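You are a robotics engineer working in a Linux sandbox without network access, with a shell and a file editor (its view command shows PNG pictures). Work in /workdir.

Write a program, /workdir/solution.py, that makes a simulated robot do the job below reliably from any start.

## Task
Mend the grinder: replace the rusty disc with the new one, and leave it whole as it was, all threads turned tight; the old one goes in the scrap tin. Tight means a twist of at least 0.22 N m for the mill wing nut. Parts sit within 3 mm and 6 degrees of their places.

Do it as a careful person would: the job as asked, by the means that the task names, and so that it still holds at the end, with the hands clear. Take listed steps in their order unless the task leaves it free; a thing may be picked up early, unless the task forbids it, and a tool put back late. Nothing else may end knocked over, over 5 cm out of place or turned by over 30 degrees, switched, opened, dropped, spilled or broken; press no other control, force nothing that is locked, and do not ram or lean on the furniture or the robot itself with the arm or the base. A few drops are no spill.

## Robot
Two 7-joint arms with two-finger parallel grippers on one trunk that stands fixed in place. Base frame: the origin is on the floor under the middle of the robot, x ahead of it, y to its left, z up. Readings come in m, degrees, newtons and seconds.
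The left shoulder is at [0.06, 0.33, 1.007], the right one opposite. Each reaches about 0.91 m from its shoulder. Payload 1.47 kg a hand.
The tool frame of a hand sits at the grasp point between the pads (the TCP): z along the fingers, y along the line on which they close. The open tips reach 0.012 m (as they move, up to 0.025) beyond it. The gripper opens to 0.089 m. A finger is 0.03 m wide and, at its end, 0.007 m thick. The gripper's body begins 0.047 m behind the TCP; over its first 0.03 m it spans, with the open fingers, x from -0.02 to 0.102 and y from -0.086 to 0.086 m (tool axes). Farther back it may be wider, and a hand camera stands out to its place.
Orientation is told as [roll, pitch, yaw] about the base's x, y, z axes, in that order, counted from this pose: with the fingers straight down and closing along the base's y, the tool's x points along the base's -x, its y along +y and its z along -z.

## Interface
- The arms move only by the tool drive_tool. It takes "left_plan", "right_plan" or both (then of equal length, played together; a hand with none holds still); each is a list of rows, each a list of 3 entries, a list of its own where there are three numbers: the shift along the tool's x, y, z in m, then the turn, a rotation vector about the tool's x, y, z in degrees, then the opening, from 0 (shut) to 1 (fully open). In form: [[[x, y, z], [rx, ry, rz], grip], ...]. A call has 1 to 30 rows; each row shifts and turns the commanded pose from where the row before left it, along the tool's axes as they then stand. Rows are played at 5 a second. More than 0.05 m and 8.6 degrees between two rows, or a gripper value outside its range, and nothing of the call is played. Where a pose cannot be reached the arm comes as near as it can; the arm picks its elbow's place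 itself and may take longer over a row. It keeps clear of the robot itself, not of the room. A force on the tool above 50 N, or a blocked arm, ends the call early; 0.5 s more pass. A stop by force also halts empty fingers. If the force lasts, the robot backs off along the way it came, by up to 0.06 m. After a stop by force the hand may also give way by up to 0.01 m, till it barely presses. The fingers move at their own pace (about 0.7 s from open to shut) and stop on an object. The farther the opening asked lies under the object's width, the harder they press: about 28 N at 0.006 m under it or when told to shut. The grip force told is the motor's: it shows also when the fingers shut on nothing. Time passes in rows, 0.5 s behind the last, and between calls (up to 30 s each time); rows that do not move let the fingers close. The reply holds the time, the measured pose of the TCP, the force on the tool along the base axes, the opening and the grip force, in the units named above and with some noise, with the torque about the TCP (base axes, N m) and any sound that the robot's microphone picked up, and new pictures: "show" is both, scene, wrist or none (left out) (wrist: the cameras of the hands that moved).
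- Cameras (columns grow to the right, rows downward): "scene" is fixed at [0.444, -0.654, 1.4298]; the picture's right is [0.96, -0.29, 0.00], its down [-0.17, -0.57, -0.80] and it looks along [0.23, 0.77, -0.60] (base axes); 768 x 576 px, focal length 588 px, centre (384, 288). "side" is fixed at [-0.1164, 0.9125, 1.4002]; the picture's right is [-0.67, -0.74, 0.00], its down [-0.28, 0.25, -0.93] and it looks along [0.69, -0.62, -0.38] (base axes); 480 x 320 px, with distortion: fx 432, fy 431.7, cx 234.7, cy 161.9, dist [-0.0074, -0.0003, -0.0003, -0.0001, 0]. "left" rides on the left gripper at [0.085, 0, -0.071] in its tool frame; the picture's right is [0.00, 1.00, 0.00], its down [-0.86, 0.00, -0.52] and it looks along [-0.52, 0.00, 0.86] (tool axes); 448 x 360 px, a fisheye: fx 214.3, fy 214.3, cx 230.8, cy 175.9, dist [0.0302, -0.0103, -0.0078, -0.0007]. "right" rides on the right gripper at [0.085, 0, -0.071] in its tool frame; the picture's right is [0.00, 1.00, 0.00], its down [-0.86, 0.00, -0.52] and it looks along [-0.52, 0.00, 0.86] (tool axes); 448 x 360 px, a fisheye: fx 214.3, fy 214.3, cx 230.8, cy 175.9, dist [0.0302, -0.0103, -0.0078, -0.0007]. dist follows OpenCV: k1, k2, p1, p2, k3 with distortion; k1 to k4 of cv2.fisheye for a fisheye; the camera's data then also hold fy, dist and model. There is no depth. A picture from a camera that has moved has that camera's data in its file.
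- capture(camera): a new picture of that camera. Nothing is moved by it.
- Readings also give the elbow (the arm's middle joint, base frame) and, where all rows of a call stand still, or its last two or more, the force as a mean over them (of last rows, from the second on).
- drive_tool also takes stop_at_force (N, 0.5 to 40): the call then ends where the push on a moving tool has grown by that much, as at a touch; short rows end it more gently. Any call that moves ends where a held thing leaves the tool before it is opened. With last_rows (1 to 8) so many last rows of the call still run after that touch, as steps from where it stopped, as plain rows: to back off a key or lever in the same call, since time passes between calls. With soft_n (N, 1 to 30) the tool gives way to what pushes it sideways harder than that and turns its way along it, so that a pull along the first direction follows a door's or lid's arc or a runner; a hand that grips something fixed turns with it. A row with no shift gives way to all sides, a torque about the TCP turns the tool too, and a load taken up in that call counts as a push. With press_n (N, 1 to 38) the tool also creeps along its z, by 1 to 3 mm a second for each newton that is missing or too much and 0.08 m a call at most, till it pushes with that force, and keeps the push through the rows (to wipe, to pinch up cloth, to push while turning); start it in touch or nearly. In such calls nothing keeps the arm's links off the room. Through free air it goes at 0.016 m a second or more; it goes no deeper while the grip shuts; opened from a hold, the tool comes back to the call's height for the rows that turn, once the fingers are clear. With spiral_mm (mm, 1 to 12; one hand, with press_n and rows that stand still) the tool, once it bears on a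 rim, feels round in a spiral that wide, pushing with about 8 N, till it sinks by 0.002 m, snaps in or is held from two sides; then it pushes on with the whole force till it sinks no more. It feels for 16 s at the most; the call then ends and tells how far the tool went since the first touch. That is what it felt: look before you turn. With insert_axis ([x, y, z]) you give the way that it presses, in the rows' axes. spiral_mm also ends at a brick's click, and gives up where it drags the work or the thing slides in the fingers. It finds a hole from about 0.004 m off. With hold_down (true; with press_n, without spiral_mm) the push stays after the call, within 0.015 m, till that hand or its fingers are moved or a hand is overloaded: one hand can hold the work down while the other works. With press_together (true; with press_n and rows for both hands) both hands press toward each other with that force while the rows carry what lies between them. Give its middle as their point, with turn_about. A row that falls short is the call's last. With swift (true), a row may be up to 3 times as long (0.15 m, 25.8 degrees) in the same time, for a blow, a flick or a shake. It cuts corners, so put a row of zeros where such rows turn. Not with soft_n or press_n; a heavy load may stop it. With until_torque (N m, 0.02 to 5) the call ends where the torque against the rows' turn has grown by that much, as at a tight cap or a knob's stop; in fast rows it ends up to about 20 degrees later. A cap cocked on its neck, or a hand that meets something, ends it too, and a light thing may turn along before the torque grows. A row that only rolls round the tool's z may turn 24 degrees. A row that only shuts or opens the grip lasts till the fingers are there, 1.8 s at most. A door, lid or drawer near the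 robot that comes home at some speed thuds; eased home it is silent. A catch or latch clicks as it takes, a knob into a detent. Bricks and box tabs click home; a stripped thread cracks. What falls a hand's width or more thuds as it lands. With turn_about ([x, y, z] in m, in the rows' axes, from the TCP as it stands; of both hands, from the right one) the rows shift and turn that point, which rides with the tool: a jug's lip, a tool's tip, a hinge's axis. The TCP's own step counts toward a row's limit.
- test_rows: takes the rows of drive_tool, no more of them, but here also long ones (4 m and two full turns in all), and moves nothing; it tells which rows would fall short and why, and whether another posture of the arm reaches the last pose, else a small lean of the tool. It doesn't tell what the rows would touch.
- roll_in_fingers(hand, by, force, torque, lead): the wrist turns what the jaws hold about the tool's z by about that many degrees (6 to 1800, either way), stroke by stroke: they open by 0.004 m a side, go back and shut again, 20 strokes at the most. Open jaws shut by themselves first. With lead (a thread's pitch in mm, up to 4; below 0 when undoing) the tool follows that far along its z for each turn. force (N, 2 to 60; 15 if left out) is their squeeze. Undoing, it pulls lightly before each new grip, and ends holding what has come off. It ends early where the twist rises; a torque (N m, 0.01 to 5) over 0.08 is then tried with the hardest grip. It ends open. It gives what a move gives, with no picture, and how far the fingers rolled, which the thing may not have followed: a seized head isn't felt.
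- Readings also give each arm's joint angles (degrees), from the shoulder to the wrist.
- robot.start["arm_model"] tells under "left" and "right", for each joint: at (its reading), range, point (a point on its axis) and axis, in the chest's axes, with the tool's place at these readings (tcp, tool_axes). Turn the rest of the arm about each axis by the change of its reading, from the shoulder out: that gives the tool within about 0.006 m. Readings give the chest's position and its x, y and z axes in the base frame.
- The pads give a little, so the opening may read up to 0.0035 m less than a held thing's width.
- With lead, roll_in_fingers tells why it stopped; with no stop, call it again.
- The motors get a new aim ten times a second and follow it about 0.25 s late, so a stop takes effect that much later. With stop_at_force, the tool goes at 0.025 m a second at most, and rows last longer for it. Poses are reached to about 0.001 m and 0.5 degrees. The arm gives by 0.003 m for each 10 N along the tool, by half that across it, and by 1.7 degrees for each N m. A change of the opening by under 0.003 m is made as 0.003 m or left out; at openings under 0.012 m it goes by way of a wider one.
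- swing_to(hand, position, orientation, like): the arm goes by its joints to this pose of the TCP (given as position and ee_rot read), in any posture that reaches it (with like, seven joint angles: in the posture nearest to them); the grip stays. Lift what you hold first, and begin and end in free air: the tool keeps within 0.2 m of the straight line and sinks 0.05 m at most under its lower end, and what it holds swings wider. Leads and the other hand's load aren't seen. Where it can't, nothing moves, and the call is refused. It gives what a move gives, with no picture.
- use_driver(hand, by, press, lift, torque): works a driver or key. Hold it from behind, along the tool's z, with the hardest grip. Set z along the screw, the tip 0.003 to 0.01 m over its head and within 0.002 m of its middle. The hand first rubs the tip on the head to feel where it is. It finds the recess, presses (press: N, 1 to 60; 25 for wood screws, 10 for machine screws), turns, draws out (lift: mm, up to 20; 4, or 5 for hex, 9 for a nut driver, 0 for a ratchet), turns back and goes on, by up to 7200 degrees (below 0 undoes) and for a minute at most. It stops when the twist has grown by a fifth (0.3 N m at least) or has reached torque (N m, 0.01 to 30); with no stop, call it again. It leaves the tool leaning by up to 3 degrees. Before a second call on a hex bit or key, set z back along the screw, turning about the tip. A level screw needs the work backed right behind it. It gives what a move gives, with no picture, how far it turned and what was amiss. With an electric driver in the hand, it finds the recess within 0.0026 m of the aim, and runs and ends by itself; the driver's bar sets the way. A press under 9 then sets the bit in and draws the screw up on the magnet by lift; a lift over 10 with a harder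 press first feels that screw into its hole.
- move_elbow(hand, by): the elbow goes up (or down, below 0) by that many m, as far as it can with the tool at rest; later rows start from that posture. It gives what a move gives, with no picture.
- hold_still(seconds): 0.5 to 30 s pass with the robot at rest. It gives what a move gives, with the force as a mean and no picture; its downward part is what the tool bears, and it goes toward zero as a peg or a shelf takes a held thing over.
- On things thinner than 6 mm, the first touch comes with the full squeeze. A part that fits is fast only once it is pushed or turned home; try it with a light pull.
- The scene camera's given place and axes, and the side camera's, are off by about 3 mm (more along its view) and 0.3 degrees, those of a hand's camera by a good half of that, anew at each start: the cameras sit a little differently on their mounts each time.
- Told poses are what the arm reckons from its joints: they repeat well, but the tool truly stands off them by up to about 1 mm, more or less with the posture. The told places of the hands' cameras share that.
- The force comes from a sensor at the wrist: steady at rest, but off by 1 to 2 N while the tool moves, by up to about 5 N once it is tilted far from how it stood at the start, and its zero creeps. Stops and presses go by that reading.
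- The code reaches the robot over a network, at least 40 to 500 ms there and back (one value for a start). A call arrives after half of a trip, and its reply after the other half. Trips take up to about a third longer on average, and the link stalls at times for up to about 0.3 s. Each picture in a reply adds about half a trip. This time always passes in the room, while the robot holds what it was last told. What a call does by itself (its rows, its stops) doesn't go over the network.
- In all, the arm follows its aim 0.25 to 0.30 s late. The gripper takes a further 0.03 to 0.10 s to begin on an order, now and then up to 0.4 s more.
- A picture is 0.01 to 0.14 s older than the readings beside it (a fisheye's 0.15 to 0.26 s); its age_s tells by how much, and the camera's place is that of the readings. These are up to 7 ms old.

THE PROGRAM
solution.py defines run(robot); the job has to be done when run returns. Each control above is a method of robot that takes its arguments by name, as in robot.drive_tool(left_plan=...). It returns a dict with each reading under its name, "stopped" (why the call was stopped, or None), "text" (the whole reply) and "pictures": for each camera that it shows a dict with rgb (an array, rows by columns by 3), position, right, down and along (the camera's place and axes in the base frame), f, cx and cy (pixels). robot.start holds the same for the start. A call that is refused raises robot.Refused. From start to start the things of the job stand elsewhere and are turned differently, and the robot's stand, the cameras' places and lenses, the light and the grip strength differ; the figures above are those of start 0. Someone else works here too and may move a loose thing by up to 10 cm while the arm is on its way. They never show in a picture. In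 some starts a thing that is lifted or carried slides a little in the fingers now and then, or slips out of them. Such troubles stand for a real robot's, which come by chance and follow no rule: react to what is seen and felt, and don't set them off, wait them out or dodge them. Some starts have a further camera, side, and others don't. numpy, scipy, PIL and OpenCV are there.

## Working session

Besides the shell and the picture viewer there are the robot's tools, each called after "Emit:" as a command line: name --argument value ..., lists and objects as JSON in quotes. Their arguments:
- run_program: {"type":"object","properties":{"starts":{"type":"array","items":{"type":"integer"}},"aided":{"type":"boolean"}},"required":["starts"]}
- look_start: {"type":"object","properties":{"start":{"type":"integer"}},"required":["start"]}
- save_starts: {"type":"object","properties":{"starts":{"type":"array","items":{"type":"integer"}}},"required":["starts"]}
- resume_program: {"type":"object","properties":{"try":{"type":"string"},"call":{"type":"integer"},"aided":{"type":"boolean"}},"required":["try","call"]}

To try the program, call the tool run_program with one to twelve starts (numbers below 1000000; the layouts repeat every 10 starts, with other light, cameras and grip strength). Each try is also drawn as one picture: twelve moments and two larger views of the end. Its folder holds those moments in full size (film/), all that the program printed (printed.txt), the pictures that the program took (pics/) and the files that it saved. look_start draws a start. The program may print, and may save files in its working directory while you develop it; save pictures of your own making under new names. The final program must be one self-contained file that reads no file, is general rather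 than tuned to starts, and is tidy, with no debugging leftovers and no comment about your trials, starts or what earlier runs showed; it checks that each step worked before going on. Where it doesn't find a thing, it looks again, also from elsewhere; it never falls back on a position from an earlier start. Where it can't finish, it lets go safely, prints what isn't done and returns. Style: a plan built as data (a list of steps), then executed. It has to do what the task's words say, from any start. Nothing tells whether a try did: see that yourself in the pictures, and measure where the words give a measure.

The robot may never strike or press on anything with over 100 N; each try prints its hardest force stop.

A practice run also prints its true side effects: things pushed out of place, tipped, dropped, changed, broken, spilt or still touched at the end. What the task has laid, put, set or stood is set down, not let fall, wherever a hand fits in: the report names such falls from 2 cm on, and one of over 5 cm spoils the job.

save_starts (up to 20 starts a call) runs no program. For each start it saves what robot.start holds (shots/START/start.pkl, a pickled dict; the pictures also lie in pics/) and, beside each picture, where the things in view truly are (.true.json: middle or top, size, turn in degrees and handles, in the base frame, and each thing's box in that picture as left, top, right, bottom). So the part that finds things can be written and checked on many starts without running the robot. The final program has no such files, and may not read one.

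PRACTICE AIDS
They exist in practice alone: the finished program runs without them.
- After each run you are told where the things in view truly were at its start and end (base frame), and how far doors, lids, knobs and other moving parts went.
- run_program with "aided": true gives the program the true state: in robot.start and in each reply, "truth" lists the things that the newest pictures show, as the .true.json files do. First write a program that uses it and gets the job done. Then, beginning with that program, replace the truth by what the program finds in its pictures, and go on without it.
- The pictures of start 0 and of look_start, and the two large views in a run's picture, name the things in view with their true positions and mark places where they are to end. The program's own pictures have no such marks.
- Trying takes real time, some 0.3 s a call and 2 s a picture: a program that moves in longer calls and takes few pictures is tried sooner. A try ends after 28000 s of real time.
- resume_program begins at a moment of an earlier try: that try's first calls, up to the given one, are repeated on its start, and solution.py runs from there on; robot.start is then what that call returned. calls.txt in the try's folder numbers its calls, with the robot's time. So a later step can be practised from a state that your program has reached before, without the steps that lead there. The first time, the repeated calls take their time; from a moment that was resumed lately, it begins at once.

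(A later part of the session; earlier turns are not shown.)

```bash
cd /workdir; sed -n '133,182p;640,690p' runs/060_start168/log.txt | cut -c1-220; for s in 164 8; do echo == $s; sed -n 1,12p runs/060_start$s/log.txt | cut -c1-200; grep " j\(5[5-9]\|6[0-9]\) " runs/060_start$s/log.txt | cut -c1-200; done
```

```text
=== take off the second wing nut (t=189, call 105)
106 197s l play<go<cross n22 [704.0 79.3 916.9] y85 e[0.3 -0.2 0.1][-0.0 -0.1 0.0] F[0.2 0.2 -0.1] T0.01 w33.9 j22 el231 
107 LOOK 9 reach_for<pick<take_off
    fit fit_one<sight_grinder<sight_part B [704.6 143.9 731.8] y-97.3 t0.0 share 0.15 moved [-0.2 0.2 0.0] ERR [-28.4 0.9 2.3] y-24.3 t0
108 200s l play<go<cross n9 [709.5 146.2 926.7] y164 e[0.2 0.9 -0.1][0.2 -0.2 -0.3] F[0.4 0.4 -0.3] T0.01 w33.9 j25 el240 
109 LOOK 10 search<find_grinder<find_part
    fit fit_one<sight_grinder<search B [733.0 143.7 731.8] y-72.6 t0.0 share 0.86 moved [-1.1 1.2 0.0] ERR [-0.0 0.7 2.3] y0.4 t0
110 206s l play<go<cross n5 [703.4 79.7 926.6] y159 e[-0.3 0.2 -0.2][-0.1 -0.1 0.1] F[0.0 0.5 -0.3] T0.01 w33.9 j28 el219 
111 LOOK 11 search<find_part<reach_for
    fit fit_one<sight_grinder<sight_part B [732.5 143.4 731.8] y-72.6 t0.0 share 0.88 moved [-0.5 -0.3 0.0] ERR [-0.5 0.4 2.3] y0.4 t0
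    fit fit_one<sight_mounted<sight_part N [752.2 80.4 858.8] y-72.0 t0.0 share 0.68 moved [-0.1 -0.1 0.0] ERR [0.2 0.4 2.8] y1.0 t0
    fit fit_one<fit_loose<sight_loose N [721.3 85.8 731.8] y-8.8 t0.0 share 0.35 moved [4.1 0.3 0.0] ERR [-30.7 5.8 -124.2] y64.2 t0
    fit fit_one<fit_loose<sight_loose L [725.1 91.7 740.4] y-104.8 t90.0 share 0.38 moved [0.5 4.5 0.0] ERR [-37.5 14.5 -126.6] y-31.8 t0
    fit fit_one<fit_loose<sight_loose L [725.2 91.3 740.4] y-104.8 t90.0 share 0.36 moved [0.6 4.1 0.0] ERR [-37.4 14.1 -126.6] y-31.8 t0
    fit fit_one<fit_loose<sight_loose L [725.2 91.6 740.4] y-104.3 t90.0 share 0.33 moved [0.5 4.3 0.0] ERR [-37.5 14.3 -126.6] y-31.3 t0
    fit fit_one<fit_loose<sight_loose L [724.4 89.7 740.4] y-69.6 t90.0 share 0.36 moved [0.5 -0.4 0.0] ERR [-37.9 5.9 -126.6] y3.4 t0
    fit fit_one<fit_loose<sight_loose L [724.6 89.3 740.4] y-68.6 t90.0 share 0.36 moved [0.6 -0.8 0.0] ERR [-37.7 5.3 -126.6] y4.4 t0
    fit fit_one<fit_loose<sight_loose L [710.6 84.5 745.4] y141.9 t123.0 share 0.16 moved [-0.9 3.5 0.0] ERR [-35.8 11.8 -127.6] y34.9 t0
    fit fit_one<fit_loose<sight_loose U [718.8 85.8 753.4] y-11.4 t180.0 share 0.18 moved [3.1 -1.2 0.0] ERR [-33.2 5.8 -124.6] y61.6 t0
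112 211s l play<go<cross n9 [703.6 79.7 926.8] y258 e[-0.1 0.2 -0.0][-0.2 -0.0 -0.2] F[0.3 0.3 -0.1] T0.01 w33.9 j32 el208 
113 LOOK 12 search<find_part<reach_for
    fit fit_one<sight_grinder<sight_part B [732.6 143.6 731.8] y-72.7 t0.0 share 0.90 moved [0.1 0.1 0.0] ERR [-0.4 0.6 2.3] y0.3 t0
    fit fit_one<sight_mounted<sight_part N [752.1 80.5 858.2] y-72.8 t0.0 share 0.90 moved [-0.1 -0.0 0.4] ERR [0.1 0.5 2.2] y0.2 t0
114 214s l play<go<cross n12 [747.0 82.8 919.1] y107 e[0.6 0.1 -0.3][-0.1 -0.0 0.3] F[-0.1 0.5 -0.4] T0.00 w33.9 j18 el248 
115 LOOK 13 reach_for<pick<take_off
    fit fit_one<sight_grinder<sight_part B [732.8 142.4 731.8] y-72.7 t0.0 share 0.81 moved [0.2 0.3 0.0] ERR [-0.2 -0.6 2.3] y0.3 t0
    fit fit_one<sight_mounted<sight_part N [752.5 79.4 858.5] y-72.6 t0.0 share 0.92 moved [0.1 0.0 0.7] ERR [0.5 -0.6 2.5] y0.4 t0
116 216s l play<go<reach_for n2 [752.4 79.1 911.5] y108 e[-0.0 -0.2 -0.9][0.3 -0.0 -0.0] F[-0.1 0.3 0.0] T0.01 w33.9 j18 el247 
117 218s l play<feel<reach_for n7 [752.5 79.1 888.2] y107 e[0.1 -0.2 0.8][-0.2 -0.1 -0.1] F[0.0 0.7 -0.1] T0.00 w33.9 j18 el246 
118 219s l play<jaws<stroke n1 [752.4 79.2 887.9] y107 e[-0.0 -0.1 0.5][-0.2 -0.1 -0.1] F[-0.6 0.8 -0.1] T0.00 w16.8 j18 el246 
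119 221s l play<stroke<unscrew n9 [754.9 81.0 888.3] y164 e[2.5 1.7 0.3][-123.9 3.4 -7.6] F[8.7 -0.4 -0.1] T-0.02 w16.8 j19 el240  left hand out of reach, approached as far as the arm can: row 3 (row 3: the arm is stretc
!!! Setback the left arm fell short of its aim
--- recover
120 223s l play<jaws<let_go n1 [754.8 81.0 888.2] y164 e[-0.1 0.0 -0.1][0.2 0.2 0.1] F[0.1 0.0 -0.2] T0.01 w34.3 j19 el240 
121 224s l play<go<let_go n3 [737.8 85.2 920.0] y163 e[-2.9 -0.9 -0.3][-0.2 -0.8 -0.5] F[0.1 0.6 -0.6] T0.00 w34.3 j21 el239 
=== take off the second wing nut (t=224, call 121)
122 227s l play<go<cross n12 [732.2 142.6 908.0] y107 e[-0.6 0.2 0.2][0.1 0.0 0.0] F[0.2 0.1 0.0] T0.01 w41.7 j17 el253 
123 LOOK 14 reach_for<slide_grinder<draw_near
    fit fit_one<sight_grinder<sight_part B [732.9 142.9 731.8] y-72.7 t0.0 share 0.93 moved [0.1 -1.0 0.0] ERR [0.9 -0.1 2.3] y0.3 t0
    fit fit_one<sight_mounted<sight_part Y [732.8 142.9 850.3] y-72.9 t0.0 share 0.90 moved [-0.1 0.0 -0.5] ERR [0.8 -0.1 2.3] y0.1 t0
124 229s l play<go<reach_for n2 [732.9 142.9 901.2] y107 e[-0.0 0.0 0.4][0.1 0.0 0.0] F[0.3 0.3 0.0] T0.01 w41.7 j17 el253 
125 231s l play<feel<reach_for n7 [733.0 143.2 875.5] y107 e[0.1 0.3 -0.3][0.1 0.0 0.0] F[-0.1 0.2 -0.4] T0.00 w41.7 j17 el253 
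126 232s l play<jaws<slide_grinder n1 [733.1 143.0 876.1] y107 e[0.2 0.1 0.3][0.1 0.0 0.0] F[0.3 -0.1 -0.1] T0.01 w24.2 j17 el253 
127 235s l play<feel<slide_grinder n13 [689.8 158.6 876.3] y108 e[3.7 -1.2 0.5][0.2 0.5 -0.2] F[8.1 -2.7 -0.1] T0.03 w24.2 j18 el262 
128 236s l play<slide_grinder<draw_near n1 [689.8 158.6 876.2] y108 e[0.0 0.0 -0.1][0.0 0.0 -0.1] F[0.3 0.1 -0.2] T-0.01 w24.2 j18 el262 
129 237s l play<jaws<let_go n1 [690.6 158.0 876.0] y108 e[0.8 -0.6 -0.3][0.0 0.0 -0.1] F[0.0 0.0 0.3] T0.00 w42.5 j18 el262 
130 238s l play<go<let_go n2 [690.4 158.9 908.6] y108 e[0.6 0.3 0.3][0.0 0.0 -0.1] F[0.4 0.4 0.1] T0.01 w42.5 j18 el264 
131 LOOK 15 slide_grinder<draw_near<take_off
    fit fit_one<sight_grinder<slide_grinder B [691.8 157.6 731.8] y-72.4 t0.0 share 0.92 moved [0.5 0.5 0.0] ERR [-0.2 0.6 2.3] y0.6 t0
132 240s l play<go<cross n5 [712.2 94.0 916.6] y108 e[0.4 -0.7 -0.2][-0.2 0.2 -0.0] F[-0.4 0.3 -0.4] T0.01 w34.3 j21 el236 
440 818s l play<stroke<tighten n1 [711.4 95.1 884.8] y246 e[0.5 0.7 0.1][0.5 -0.1 -0.1] F[-0.6 -1.1 1.1] T0.09 w16.0 j33 el206 
441 818s l play<stroke<tighten n1 [711.3 95.0 884.8] y244 e[0.4 0.7 0.1][1.3 -0.1 -0.0] F[-1.2 -0.2 1.2] T0.45 w16.4 j32 el206 
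442 820s l play<twist_at_rest<tighten n2 [711.3 95.0 884.8] y243 e[0.4 0.7 0.1][0.9 -0.1 -0.0] F[-1.2 0.6 1.2] T0.36 w16.4 j32 el206 
443 821s l play<twist_at_rest<tighten n2 [711.3 95.0 884.8] y243 e[0.4 0.7 0.1][0.8 -0.1 -0.0] F[-1.5 0.4 1.2] T0.21 w16.0 j32 el206 
444 822s l play<jaws<let_go n1 [711.3 95.0 884.9] y243 e[0.4 0.7 0.2][0.3 -0.1 -0.0] F[0.2 0.7 1.5] T-0.01 w33.9 j32 el206 
445 823s l play<go<let_go n2 [710.8 94.9 917.3] y243 e[-0.1 0.6 0.6][0.3 -0.0 -0.1] F[-0.1 0.4 1.4] T0.00 w34.3 j31 el212 
446 LOOK 49 confirm_seated<screw_on<run
    fit fit_one<sight_grinder<sight_part B [691.2 157.5 731.8] y-72.5 t0.0 share 0.90 moved [-0.2 -0.3 0.0] ERR [-0.8 0.5 2.3] y0.5 t0
    fit fit_one<sight_mounted<sight_part N [710.9 94.6 857.8] y85.0 t0.0 share 0.80 moved [-0.1 0.1 0.0] ERR [-0.1 0.6 1.8] y0.0 t0
=== put the rusty disc in the scrap tin (t=823, call 446)
447 828s l play<go<cross n17 [377.8 379.7 1059.8] y243 e[-2.2 -0.3 -0.2][0.2 -0.2 -0.2] F[0.2 0.2 1.3] T0.00 w33.9 j38 el447 
448 835s r play<go<cross n30 [630.9 16.5 879.1] y-299 e[-1.8 0.0 -0.5][-0.0 0.2 -0.1] F[-0.3 -0.7 0.2] T0.00 w46.0 j9 el-258 
449 836s r play<go<cross n6 [630.9 16.1 799.3] y-299 e[-1.8 -0.4 -1.5][0.1 0.1 -0.2] F[-0.4 -0.7 0.4] T0.00 w46.0 j9 el-257 
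450 LOOK 50 reach_for<pick<scrap
    fit fit_one<fit_loose<sight_loose D [633.0 17.9 726.8] y30.9 t0.0 share 0.84 moved [0.3 2.9 -5.0] ERR [1.0 1.9 -2.7] y-0.1 t0
451 838s r play<go<reach_for n2 [632.3 17.7 793.7] y-299 e[-0.7 -0.2 -0.1][0.0 0.1 -0.2] F[-0.2 -0.8 0.3] T0.01 w46.0 j10 el-254 
452 840s r play<feel<reach_for n7 [631.7 17.8 767.8] y-299 e[-1.3 -0.1 -1.0][0.0 0.1 -0.2] F[-0.4 -0.8 0.3] T0.00 w46.0 j9 el-255 
453 842s r play<jaws<take n1 [631.7 17.6 767.7] y-299 e[-1.3 -0.3 -1.1][0.0 0.1 -0.2] F[0.2 -0.5 0.5] T0.00 w28.1 j9 el-255 
454 843s r play<feel<take n2 [631.9 17.6 772.8] y-299 e[-1.1 -0.3 -1.0][0.0 0.1 -0.2] F[0.1 -0.7 -2.2] T0.00 w28.1 j9 el-255 
455 848s r play<go<cross n25 [735.4 -173.8 831.6] y-167 e[0.0 0.5 -1.2][0.2 -0.2 -0.1] F[-0.4 -0.8 -2.3] T0.00 w28.1 j-10 el-339 
456 LOOK 51 scrap<run<run
    fit fit_one<measure<sight_held D [735.6 -173.2 790.0] y163.2 t0.5 share 0.96 moved [0.4 -0.1 0.2] ERR [-1.4 0.8 -3.5] y0.2 t0
    fit fit_one<sight_tin<scrap T [732.6 -170.4 725.2] y178.2 t0.0 share 0.99 moved [-5.3 1.9 -6.6] 
457 850s r play<go<cross n3 [727.5 -170.6 809.8] y-167 e[-1.2 -0.4 -0.9][-0.0 -0.0 0.2] F[-0.3 -0.6 -2.6] T0.00 w28.1 j-12 el-349 
458 853s r play<feel<lower n19 [728.5 -170.1 771.6] y-167 e[-0.2 0.1 36.9][-0.0 0.1 0.2] F[-0.3 -0.5 -2.1] T0.01 w28.1 j-12 el-350 stopped in row 12 (right hand): the force on the tool changed by as much as was asked; th
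459 854s r play<jaws<let_go n1 [728.6 -170.1 771.7] y-167 e[0.1 0.0 0.1][-0.1 0.0 -0.0] F[-0.2 -0.5 0.5] T0.00 w45.6 j-12 el-350 
460 856s r play<go<let_go n2 [728.5 -170.3 803.7] y-167 e[0.0 -0.2 0.1][0.0 0.0 0.0] F[-0.2 -0.5 0.3] T0.00 w45.6 j-12 el-349 
461 LOOK 52 scrap<run<run
    fit fit_one<sight_tin<scrap T [746.2 -174.6 736.4] y178.3 t0.0 share 0.66 moved [4.7 -1.2 4.6] 
    fit fit_one<sight_tin<scrap T [746.2 -174.6 736.4] y178.3 t0.0 share 0.66 moved [4.7 -1.2 4.6] 
    fit fit_one<fit_loose<sight_loose D [729.3 -169.2 730.8] y163.5 t0.0 share 0.78 moved [-2.8 -0.9 -5.0] ERR [-0.7 0.8 -2.7] y0.5 t0
=== slide the grinder back to its place (t=856, call 461)
462 860s r play<go<cross n17 [379.7 -379.1 1060.5] y-167 e[-0.3 0.9 0.5][-0.1 -0.1 -0.1] F[0.0 -0.4 0.0] T0.00 w45.6 j-119 el-528 
463 866s l play<go<cross n23 [691.0 156.7 907.4] y107 e[-0.2 -0.8 -0.4][-0.1 -0.2 -0.2] F[-0.2 0.5 1.4] T-0.01 w42.1 j160 el372 
464 LOOK 53 reach_for<slide_grinder<put_back
    fit fit_one<sight_grinder<sight_part B [691.4 155.9 731.8] y-72.9 t0.0 share 0.69 moved [0.2 -0.1 0.0] ERR [-0.6 -1.1 2.3] y0.1 t0
    fit fit_one<sight_mounted<sight_part Y [691.0 155.9 847.3] y-72.4 t0.0 share 0.87 moved [-0.3 -0.0 -1.5] ERR [-1.0 -1.1 -0.7] y0.6 t0
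465 867s l play<go<reach_for n2 [691.3 154.9 900.4] y107 e[-0.1 -1.0 -0.4][0.3 -0.2 -0.2] F[-0.2 0.6 1.4] T-0.01 w42.1 j161 el372 
466 869s l play<feel<reach_for n7 [690.9 156.2 876.4] y107 e[-0.5 0.3 0.6][-0.1 -0.2 -0.2] F[-0.2 0.3 1.4] T-0.01 w42.1 j160 el377 
467 871s l play<jaws<slide_grinder n1 [690.9 156.1 876.5] y107 e[-0.5 0.2 0.7][0.1 -0.2 -0.2] F[-0.6 0.5 1.6] T0.16 w24.2 j160 el377 
468 874s l play<feel<slide_grinder n13 [737.0 137.7 876.8] y107 e[-2.9 -0.7 1.0][-0.4 -0.3 -0.1] F[-7.2 2.8 2.9] T-0.05 w24.2 j175 el301 
469 875s l play<slide_grinder<put_back n1 [737.0 137.8 876.8] y107 e[0.0 0.1 0.0][0.0 0.0 0.0] F[-0.5 1.3 1.6] T-0.02 w24.2 j175 el302 
470 876s l play<jaws<let_go n1 [737.0 137.8 876.8] y107 e[0.0 0.1 0.0][0.0 0.0 0.0] F[-0.2 0.7 1.8] T-0.01 w42.5 j175 el302 
471 877s l play<go<let_go n2 [731.2 138.7 909.4] y107 e[-0.6 -0.5 0.6][-0.0 0.1 -0.1] F[-0.1 0.4 1.5] T-0.01 w42.5 j176 el300 
472 LOOK 54 slide_grinder<put_back<run
    fit fit_one<sight_grinder<slide_grinder B [737.8 137.4 731.8] y-73.8 t0.0 share 0.62 moved [0.8 -0.3 0.0] ERR [-0.2 -1.6 2.3] y0.2 t0
=== take the hands clear (t=877, call 472)
473 882s l play<go<cross n16 [380.3 379.9 1060.2] y107 e[0.3 -0.1 0.2][0.0 -0.1 -0.0] F[-0.1 0.6 1.9] T-0.02 w42.5 j91 el609 
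mount [-0.64  1.05 -0.48 -0.11 -0.25 -0.02] real 2068 sim 881.6
== 164
=== find the grinder, the new disc and the scrap tin (t=0, call 0)
1 3s r play<go<cross n10 [379.6 -380.6 1060.3] y-30 e[-0.4 -0.6 0.3][0.1 0.2 0.1] F[-0.2 0.0 -0.1] T0.00 w88.8 j28 el-413 
2 5s l play<go<cross n7 [379.6 380.3 1059.9] y30 e[-0.4 0.3 -0.1][0.1 0.1 -0.1] F[0.0 0.1 0.1] T0.01 w88.8 j60 el526 
3 6s SWING left [21 -34 -22 130 -12 82 -146] [379.4 380.2 1060.2] None []
4 10s l play<go<cross n17 [560.4 160.2 1030.3] y170 e[0.4 0.2 0.3][0.2 -0.2 -0.3] F[-0.3 0.4 -0.1] T-0.01 w88.8 j-4 el309 
5 LOOK 0 search<survey<run
    fit spot_grinder<sight<search B [716.5 190.9 728.2] y-113.7 t0.0 share 0.80 moved [-0.7 -0.0 -1.7] ERR [-1.5 -1.1 -1.3] y0.3 t0
    fit fit_one<fit_loose<sight_loose D [618.1 -55.0 727.9] y172.8 t0.0 share 0.82 moved [-0.4 -0.6 -0.3] ERR [-0.9 -3.0 -1.6] y-8.2 t0
    fit fit_one<sight_tin<sight T [739.4 -282.1 728.2] y19.4 t0.0 share 0.00 moved [0.0 0.0 0.0] 
6 14s l play<go<cross n12 [380.0 380.1 1059.8] y170 e[0.0 0.1 -0.2][-0.1 0.2 -0.1] F[0.1 0.0 0.2] T0.01 w88.8 j-10 el311 
7 19s r play<go<cross n19 [560.7 -159.7 1030.2] y-170 e[0.7 0.3 0.2][-0.2 -0.1 0.1] F[0.6 -0.8 -0.9] T0.06 w88.8 j2 el-313 
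8 LOOK 1 search<survey<run
2 5s l play<go<cross n7 [379.6 380.3 1059.9] y30 e[-0.4 0.3 -0.1][0.1 0.1 -0.1] F[0.0 0.1 0.1] T0.01 w88.8 j60 el526 
== 8
=== find the grinder, the new disc and the scrap tin (t=0, call 0)
1 2s r play<go<cross n7 [379.6 -380.8 1060.4] y-30 e[-0.4 -0.8 0.4][-0.1 -0.1 -0.0] F[0.3 0.1 -0.1] T0.00 w88.7 j57 el-512 
2 4s l play<go<cross n5 [380.0 380.4 1060.4] y30 e[0.0 0.4 0.4][0.2 0.1 -0.2] F[-0.1 -0.3 0.1] T0.01 w88.7 j65 el543 
3 5s SWING left [21 -33 -22 129 -12 82 -146] [380.3 380.8 1060.0] None []
4 10s l play<go<cross n17 [560.3 161.1 1031.7] y170 e[0.3 1.1 1.7][0.2 0.2 -0.1] F[-0.1 0.1 -0.2] T0.00 w88.7 j-4 el309 
5 LOOK 0 search<survey<run
    fit spot_grinder<sight<search B [726.1 141.2 729.6] y-95.1 t0.0 share 0.83 moved [1.3 -0.3 -3.5] ERR [1.1 2.2 0.1] y-0.1 t0
    fit fit_one<fit_loose<sight_loose D [718.2 -40.5 728.3] y141.6 t0.0 share 0.76 moved [-0.5 -1.3 -1.3] ERR [3.2 1.5 -1.2] y25.6 t0
    fit fit_one<sight_tin<sight T [734.5 -167.2 727.4] y178.4 t0.0 share 0.98 moved [0.8 -3.5 -2.3] 
=== measure the grinder (t=10, call 5)
6 15s l play<go<cross n14 [726.7 141.3 930.8] y64 e[0.6 0.1 1.2][-0.1 0.0 -0.1] F[-0.3 0.3 0.0] T0.00 w88.7 j10 el269 
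7 LOOK 1 look_round<measure<run
1 2s r play<go<cross n7 [379.6 -380.8 1060.4] y-30 e[-0.4 -0.8 0.4][-0.1 -0.1 -0.0] F[0.3 0.1 -0.1] T0.00 w88.7 j57 el-512 
2 4s l play<go<cross n5 [380.0 380.4 1060.4] y30 e[0.0 0.4 0.4][0.2 0.1 -0.2] F[-0.1 -0.3 0.1] T0.01 w88.7 j65 el543 
```

```bash
cd /workdir/dev; ls; wc -l src/*.py; cat build.sh; cat src/a.py
```

```text
build.sh
cam.py
dims.json
dv.py
dv2.py
e1.py
e2.py
e3.py
e4.py
e5.py
e6.py
e7.py
e8.py
ed.py
ends.py
f.sh
f2.py
final_v10.py
fv.py
hooks.py
last.sh
lg.sh
lg2.sh
lg3.py
lib0.py
m.png
m2.png
mont.py
o0.txt
o1.txt
p1.py
p10.py
p11.py
p12.py
p13.py
p14.py
p15.py
p16.py
p17.py
p18.py
p19.py
p2.py
p20.py
p21.py
p22.py
p23.py
p3.py
p4.py
p5.py
p6.py
p7.py
p8.py
p9.py
res.py
sheet.py
sheet0.png
sheet1.png
sol.py
src
src_v1
src_v10
src_v2
src_v3
src_v4
src_v5
src_v5b
src_v6
src_v6b
src_v7
src_v8
src_v9
t1.py
t10.py
t11.py
t12.py
t13.py
t14.py
t15.py
t16.py
t17.py
t18.py
t19.py
t2.py
t20.py
t21.py
t22.py
t23.py
t24.py
t25.py
t26.py
t27.py
t28.py
t3.py
t30.py
t31.pkl
t31.py
t32.py
t33.py
t34.py
t35.py
t36.py
t37.py
t38.py
t39.py
t4.py
t40.py
t41.py
t42.py
t43.py
t44.py
t5.py
t50.py
t51.py
t52.py
t53.pkl
t53.py
t54.py
t6.py
t60.py
t61.py
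t62.py
t7.py
t8.py
t9.py
tune.py
v1.py
v2.py
v3.py
v4.py
v5.py
v6.py
vis.py
x_drop.py
x_drop2.py
x_e1.py
x_flip.py
x_flip2.py
x_knob.py
x_perch.py
x_res.py
x_shaft.py
x_top.py
x_top2.py
z.png
   80 src/a.py
  184 src/b.py
  262 src/c.py
  146 src/d.py
 1106 src/e.py
 1778 total
#!/bin/bash
# build.sh [extra files...]  (no argument "final": with the dev hooks)
cd /workdir/dev; cat src/a.py src/b.py src/c.py src/d.py src/e.py > sol.py
if [ "$1" = final ]; then cp sol.py ../solution.py; else cat sol.py hooks.py "$@" > ../solution.py; fi
python -m py_compile ../solution.py && wc -l sol.py
"""Mend the corn grinder: swap its rusty disc for the new one and put the old one in the scrap tin.

Things are found by their colour in the hand cameras, then measured by fitting models of their edges.
The job is the list PLAN at the end of this file. Lengths are in m (shapes in mm), angles in degrees.
"""
from contextlib import suppress
from dataclasses import dataclass
from itertools import product
from operator import itemgetter

import cv2
import numpy as np
from scipy.spatial import cKDTree
from scipy.spatial.transform import Rotation

MM = 0.001
UP = np.array([0.0, 0.0, 1.0])


class Setback(Exception):
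    """A step didn't work this time."""


# ---------------------------------------------------------------- geometry

def turn(rotvec):
    return Rotation.from_rotvec(np.asarray(rotvec, float), degrees=True).as_matrix()


def norm(v):
    return np.linalg.norm(v, axis=-1)


def unit(v):
    return v / np.maximum(norm(v), 1e-12)[..., None]


def bearing(v):
    return float(np.degrees(np.arctan2(v[1], v[0])))


def wrap(angle, period=360.0):
    return (angle + period / 2) % period - period / 2


def grid(radius, step):
    """Level offsets that fill a circle."""
    line = step * np.arange(-int(radius / step), int(radius / step) + 1)
    offsets = np.stack(np.meshgrid(line, line, 0.0), -1).reshape(-1, 3)
    return offsets[norm(offsets) <= radius]


class Pose:
    """A rigid placement; a * b puts b into a's frame."""

    def __init__(self, p=(0, 0, 0), R=None, yaw=0.0):
        self.p = np.array(p, float)
        self.R = turn([0, 0, yaw]) if R is None else R

    def __mul__(self, other):
        return Pose(self.put(other.p), self.R @ other.R)

    def inverse(self):
        return Pose(-self.R.T @ self.p, self.R.T)

    def put(self, points):
        return np.asarray(points, float) @ self.R.T + self.p

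    def moved(self, shift=(0, 0, 0), rotvec=(0, 0, 0)):
        return Pose(self.p + shift, turn(rotvec) @ self.R)

    @property
    def yaw(self):
        return bearing(self.R[:, 0])

    @property
    def tilt(self):
        return float(np.degrees(np.arccos(np.clip(self.R[2, 2], -1, 1))))
```

```bash
cd /workdir/dev; cat src/d.py; cat hooks.py; cat ed.py
```

```text
# ---------------------------------------------------------------- arms

# A stance is [x, y, z, yaw, lean x, lean y] of a tool. Its yaw runs on past 180; the lean is where the fingers point.
FINGERS_DOWN = np.diag([-1.0, 1.0, -1.0])
FULL_OPENING = 0.089


def stance(p, yaw, lean=(0, 0)):
    return np.array([*p, yaw, *lean], float)


def raised(s, height, yaw=0.0):
    return s + [0, 0, height, yaw, 0, 0]


def pose_of(s):
    return Pose(s[:3], turn([s[5], -s[4], 0]) @ turn([0, 0, s[3]]) @ FINGERS_DOWN)


def stance_of(pose, near_yaw):
    fingers = pose.R[:, 2]
    lean = unit(fingers[:2]) * np.degrees(np.arctan2(norm(fingers[:2]), -fingers[2]))
    yaw = bearing((turn([-lean[1], lean[0], 0]) @ pose.R @ FINGERS_DOWN)[:, 0])
    return stance(pose.p, near_yaw + wrap(yaw - near_yaw), lean)


def camera_of(picture):
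    return Pose(picture["position"], np.stack([picture[k] for k in ("right", "down", "along")], 1))


class Arm:
    """One arm with its gripper and camera. Rows count from the commanded stance, so that is kept as aim."""

    def __init__(self, robot, hand):
        self.robot, self.hand = robot, hand
        self.side = 1 if hand == "left" else -1
        self.shoulder = np.array(robot.start["chest position"]) + (0.06, 0.33 * self.side, 0)
        self.read(robot.start)
        self.aim, self.opening = self.now.copy(), self.width
        self.tool_in_camera = camera_of(robot.start["pictures"][hand]).inverse() * self.tool
        self.mount = np.zeros(6)
        self.load, self.held = None, None  # the part in the jaws, and its pose in the tool's frame

    def read(self, reply):
        def reading(name):
            return np.array(reply[f"{self.hand}_{name}"], float)

        rotation = Rotation.from_euler("xyz", reading("ee_rot"), degrees=True).as_matrix()
        self.tool = Pose(reading("position"), rotation @ FINGERS_DOWN)
        self.width, self.force, self.twist = float(reading("width")), reading("wrist_force"), reading("wrist_torque")[2]
        self.joints = reading("joint angles")
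        roll = self.side * self.joints[6]
        self.now = stance_of(self.tool, 180 * self.side + roll)
        self.yaw_range = self.now[3] - roll + np.array([-168, 168])

    def look(self):
        picture = self.robot.capture(camera=self.hand)["pictures"][self.hand]
        told = camera_of(picture)
        return View(picture, told, told * self.tool_in_camera, self.width, self.mount)

    def outward(self, p):
        return unit(p[:2] - self.shoulder[:2])

    def easy_yaw(self, p):
        """The yaw at this place that leaves the wrist about in the middle of its range."""
        return 180 * self.side + bearing(self.outward(p))

    def spare_reach(self, s):
        """How much farther out the tool could go, with a margin."""
        fingers = pose_of(s).R[:, 2]
        flange = s[:3] - 0.247 * fingers - self.shoulder
        wrist = flange - 0.076 * unit(flange - (flange @ fingers) * fingers)
        return np.sqrt(max(0.6488 ** 2 - wrist[2] ** 2, 0)) - 0.008 - norm(wrist[:2])

    def leaned(self, s, direction=None):
        """The stance, leaned outward (or that way) just enough to be in reach."""
        step = np.r_[0, 0, 0, 0, self.outward(s) if direction is None else direction]
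        return next((s + k * step for k in range(60) if self.spare_reach(s + k * step) >= 0), s + 60 * step)

    def drawn_in(self, s):
        """The stance, moved toward the shoulder just enough to be in reach."""
        return s + np.r_[min(self.spare_reach(s), 0) * self.outward(s), 0, 0, 0, 0]

    def play(self, way, **options):
        """Drive through these stances, one to a row. Tells whether the move was stopped."""
        for first in range(0, len(way), 30):
            rows, last = [], pose_of(self.aim)
            for aim in way[first:first + 30]:
                step, last = last.inverse() * pose_of(aim), pose_of(aim)
                rows.append([step.p.tolist(), Rotation.from_matrix(step.R).as_rotvec(degrees=True).tolist(),
                             min(self.opening / FULL_OPENING, 1.0)])
            reply = self.robot.drive_tool(**{self.hand + "_plan": rows}, **options)
            self.read(reply)
            self.aim, stopped = aim, bool(reply["stopped"])
            miss = self.now - self.aim
            short = norm(miss[:3]) > (10 + norm(self.force)) * MM or norm(miss[3:]) > 5  # the arm gives under a load
            if stopped or short or "press_n" in options:
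                self.aim = self.now.copy()
            if self.load and self.width < 0.01:
                part, self.load = self.load, None
                part.pose, part.lost = self.tool * self.held, True
                raise Setback(f"the {part.name} slipped out of the fingers")
            if stopped:
                return True
            if short and "press_n" not in options:
                raise Setback(f"the {self.hand} arm fell short of its aim")
        return False

    def line(self, goal, start=None, step=0.035, angle=8.0):
        start = self.aim if start is None else start
        change = goal - start
        count = int(np.ceil(max(norm(change[:3]) / step, norm(change[3:]) / angle, 1e-9)))
        return [start + change * (k + 1) / count for k in range(count)]

    def go(self, *goals):
        """Move through free air by way of these stances: long turns on the spot, and slower on the way down."""
        way = [self.aim]
        for goal in goals:
            if abs(goal[3] - way[-1][3]) > 60:
                way += self.line(raised(way[-1], 0, goal[3] - way[-1][3]), way[-1], angle=22.5)
            way += self.line(goal, way[-1], step=0.018 if way[-1][2] - goal[2] > norm((goal - way[-1])[:2]) else 0.035)
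        if self.play(way[1:] + way[-1:]):
            raise Setback(f"the {self.hand} arm met something on its way")
        miss = self.now - self.aim  # a small one is mostly chance, a large one is not
        self.aim = self.aim + miss * (1.0 if norm(miss[:3]) > 2.5 * MM else 0.4)

    def feel(self, goal, force, step=0.004):
        """Move slowly toward a stance; tells whether a touch ended the move."""
        return self.play(self.line(goal, step=step), stop_at_force=force)

    def jaws(self, opening):
        self.opening = opening
        self.play([self.aim])

    def unwind(self):
        """Swing to the posture with the shoulder in the middle of its range; the tool ends where it is."""
        orientation = Rotation.from_matrix(self.tool.R @ FINGERS_DOWN).as_euler("xyz", degrees=True)
        self.read(self.robot.swing_to(hand=self.hand, position=self.tool.p.tolist(), orientation=orientation.tolist(),
                                      like=[0, -20, 0, 110, 0, 90, float(self.joints[6])]))
        self.aim = self.now.copy()

    def twist_at_rest(self):
        self.play([self.aim] * 2)
        return self.twist




# ---- dev hooks
import pickle as _pk, sys as _sys, time as _tm, traceback as _tb
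np.set_printoptions(suppress=True, linewidth=250, precision=2)
_LOG = open('log.txt', 'w'); _V = []; _S = dict(n=0, t=0, job=None, truth=None)
def _log(*a): print(*a, file=_LOG, flush=True)
def _f(v, k=1, d=1): return '[' + ' '.join(f'{x*k:.{d}f}' for x in np.ravel(v)) + ']'
def _P(p): return 'None' if p is None else f'{_f(p.p,1000)} y{p.yaw:.1f} t{p.tilt:.1f}'
def _who(k=2):
    f = _sys._getframe(k); o = []
    while f and len(o) < 3:
        if not f.f_code.co_name.startswith(('_', '<')): o.append(f.f_code.co_name)
        f = f.f_back
    return '<'.join(o)
class _Robot:
    def __init__(s, r): s.r = r; s.start = r.start; s.Refused = r.Refused
    def __getattr__(s, n):
        def _call(**k):
            _S['n'] += 1; r = getattr(s.r, n)(**k)
            if r.get('truth'): _S['truth'] = r['truth']
            if 't' in r: _S['t'] = r['t']
            if n == 'drive_tool':
                a = _S['job'].left if 'left_plan' in k else _S['job'].right; h = a.hand; aim = _sys._getframe(1).f_locals.get('aim', a.aim); a.read(r); e = a.now - aim
                snd = [l[:100] for l in r['text'].split('\n') if any(w in l for w in ('sound', 'heard', 'spiral', 'short', 'leant', 'hardest press'))]
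                _log(f"{_S['n']} {r['t']:.0f}s {h[0]} {_who()} n{len(k[h+'_plan'])} {_f(a.now[:3],1000)} y{a.now[3]:.0f} e{_f(e[:3],1000)}{_f(e[3:])} F{_f(a.force)} T{a.twist:.2f} w{a.width*1000:.1f} j{a.joints[0]:.0f} el{r[h+'_elbow'][1]*1000:.0f}", (r['stopped'] or '')[:150], *snd, *([f"lean{_f(a.now[4:],1,0)} J{_f(r[h+'_joint angles'],1,0)}"] if norm(a.now[4:]) > 40 else []))
            if n == 'swing_to': _log(_S['n'], f"{r['t']:.0f}s SWING", k['hand'], _f(r[k['hand']+'_joint angles'],1,0), _f(r[k['hand']+'_position'],1000), r['stopped'], [l[:100] for l in r['text'].split('\n') if 'leant' in l])
            return r
        return _call
_look = Arm.look
def _look2(s):
    v = _look(s); j = _S['job']; v.k = len(_V)
    _V.append(dict(picture={k: x for k, x in v.picture.items()}, told=(v.told.p, v.told.R), tool=(v.tool.p, v.tool.R), width=s.width, mount=s.mount.copy(), who=_who(), n=_S['n'], hand=s.hand, truth=_S['truth'], fits=[],
                   state=_pk.loads(_pk.dumps(_state(j)))))
    _log(f"{_S['n']} LOOK {v.k} {_who()}")
    return v
Arm.look = _look2
_fit = fit
def fit(views, shapes, pose, *a, **k):
    p, sh = _fit(views, shapes, pose, *a, **k)
    name = {BODY: 'B', DISC: 'D', CUP: 'C', YOKE: 'Y', NUT: 'N', TIN: 'T', LYING_NUT: 'L', UPTURNED_NUT: 'U'}.get(shapes[0][0], '?'); tt = ''
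    key = dict(B='fixed grinding', D='disc', C='cup', Y='yoke', N='nut', L='nut', U='nut').get(name, '##'); h = dict(B=.0745, D=.0105, C=.008, Y=.017, N=.011, L=.011, U=.011).get(name, 0)
    c = [t for t in (_S['truth'] or []) if key in t['name'] and 'centre' in t]
    if c:
        q = p.put([0, 0, h]); t = min(c, key=lambda t: norm(q - t['centre'])); tt = f"ERR {_f(q - t['centre'],1000)} y{wrap(p.yaw - t['yaw'], dict(B=360, D=60, C=1e-3).get(name, 180)):.1f} t{t.get('tilt')}"
    _log(f"    fit {_who()} {name} {_P(p)} share {sh:.2f} moved {_f(p.p - pose.p,1000)}", tt)
    for v in views:
        if hasattr(v, 'k'): _V[v.k]['fits'].append((name, len(shapes), p.p, p.R, sh, _who()))
    return p, sh
def _wrapstep(k, words, f):
    def _step(job, *a):
        _log(f"=== {words} (t={_S['t']:.0f}, call {_S['n']})"); ok = False
        try: f(job, *a); ok = True
        except Exception as e:
            _log('!!!', type(e).__name__, e); raise
        finally:
            _pk.dump(_V, open('views.pkl', 'wb'))
            _pk.dump(dict(_state(job), step=k + ok, ok=ok), open(f"state_{_S['n']}.pkl", 'wb'))
    return _step
def _enc(v): return ('Pose', v.p, v.R) if isinstance(v, Pose) else ('Part', v.name) if isinstance(v, Part) else v
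def _dec(j, v): return (Pose(v[1], v[2]) if v[0] == 'Pose' else j.parts[v[1]]) if isinstance(v, tuple) and v and isinstance(v[0], str) else v
def _state(j):
    return dict(job={k: _enc(getattr(j, k)) for k in ('grinder', 'home', 'tin', 'board', 'scrapped')},
                parts={n: {k: _enc(getattr(p, k)) for k in ('mounted', 'pose', 'seat', 'rise', 'lost', 'spot')} for n, p in j.parts.items()},
                arms={a.hand: {k: _enc(getattr(a, k)) for k in ('mount', 'aim', 'opening', 'load', 'held', 'tool_in_camera')} for a in j.arms})
def _restore(j, s):
    for o, d in [(j, s['job'])] + [(j.parts[n], d) for n, d in s['parts'].items()] + [(getattr(j, n), d) for n, d in s['arms'].items()]:
        for k, v in d.items(): setattr(o, k, _dec(j, v))
PLAN = [(w, _wrapstep(k, w, f), *a) for k, (w, f, *a) in enumerate(PLAN)]
_RESUME = None
_init = Job.__init__
def _init2(s, robot):
    if _RESUME:
        robot.start = dict(robot.start); z = np.eye(3)
        robot.start['pictures'] = {h: dict(position=z[0], right=z[0], down=z[1], along=z[2]) for h in ('left', 'right')}
    _init(s, robot); _S['job'] = s
    if _RESUME:
        _restore(s, _RESUME)
        if not _RESUME['ok']:
            try: s.recover()
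            except Setback as e: _log('!!! recover', e)
Job.__init__ = _init2
_recover = Job.recover
def _recover2(s):
    _log('--- recover')
    try: _recover(s)
    except Exception as e:
        _log('!!! recover', type(e).__name__, e); raise
    finally: _pk.dump(_V, open('views.pkl', 'wb'))
Job.recover = _recover2
_run = run
def run(robot):
    t0 = _tm.time()
    try: _run(_Robot(robot))
    except Exception: _log(_tb.format_exc()); raise
    finally: _pk.dump(_V, open('views.pkl', 'wb')); _log('mount', _S['job'].left.mount, 'real', round(_tm.time() - t0), 'sim', _S['t'])
def sub(path, old, new, n=1):
    s=open(path).read(); assert s.count(old)==n,(path,s.count(old),old[:60]); open(path,'w').write(s.replace(old,new))
def between(path,a,b,new):
    s=open(path).read();i=s.index(a);j=s.index(b,i);open(path,'w').write(s[:i]+new+s[j:])
a,b,c,d,e=[f'/workdir/dev/src/{x}.py' for x in 'abcde']
```

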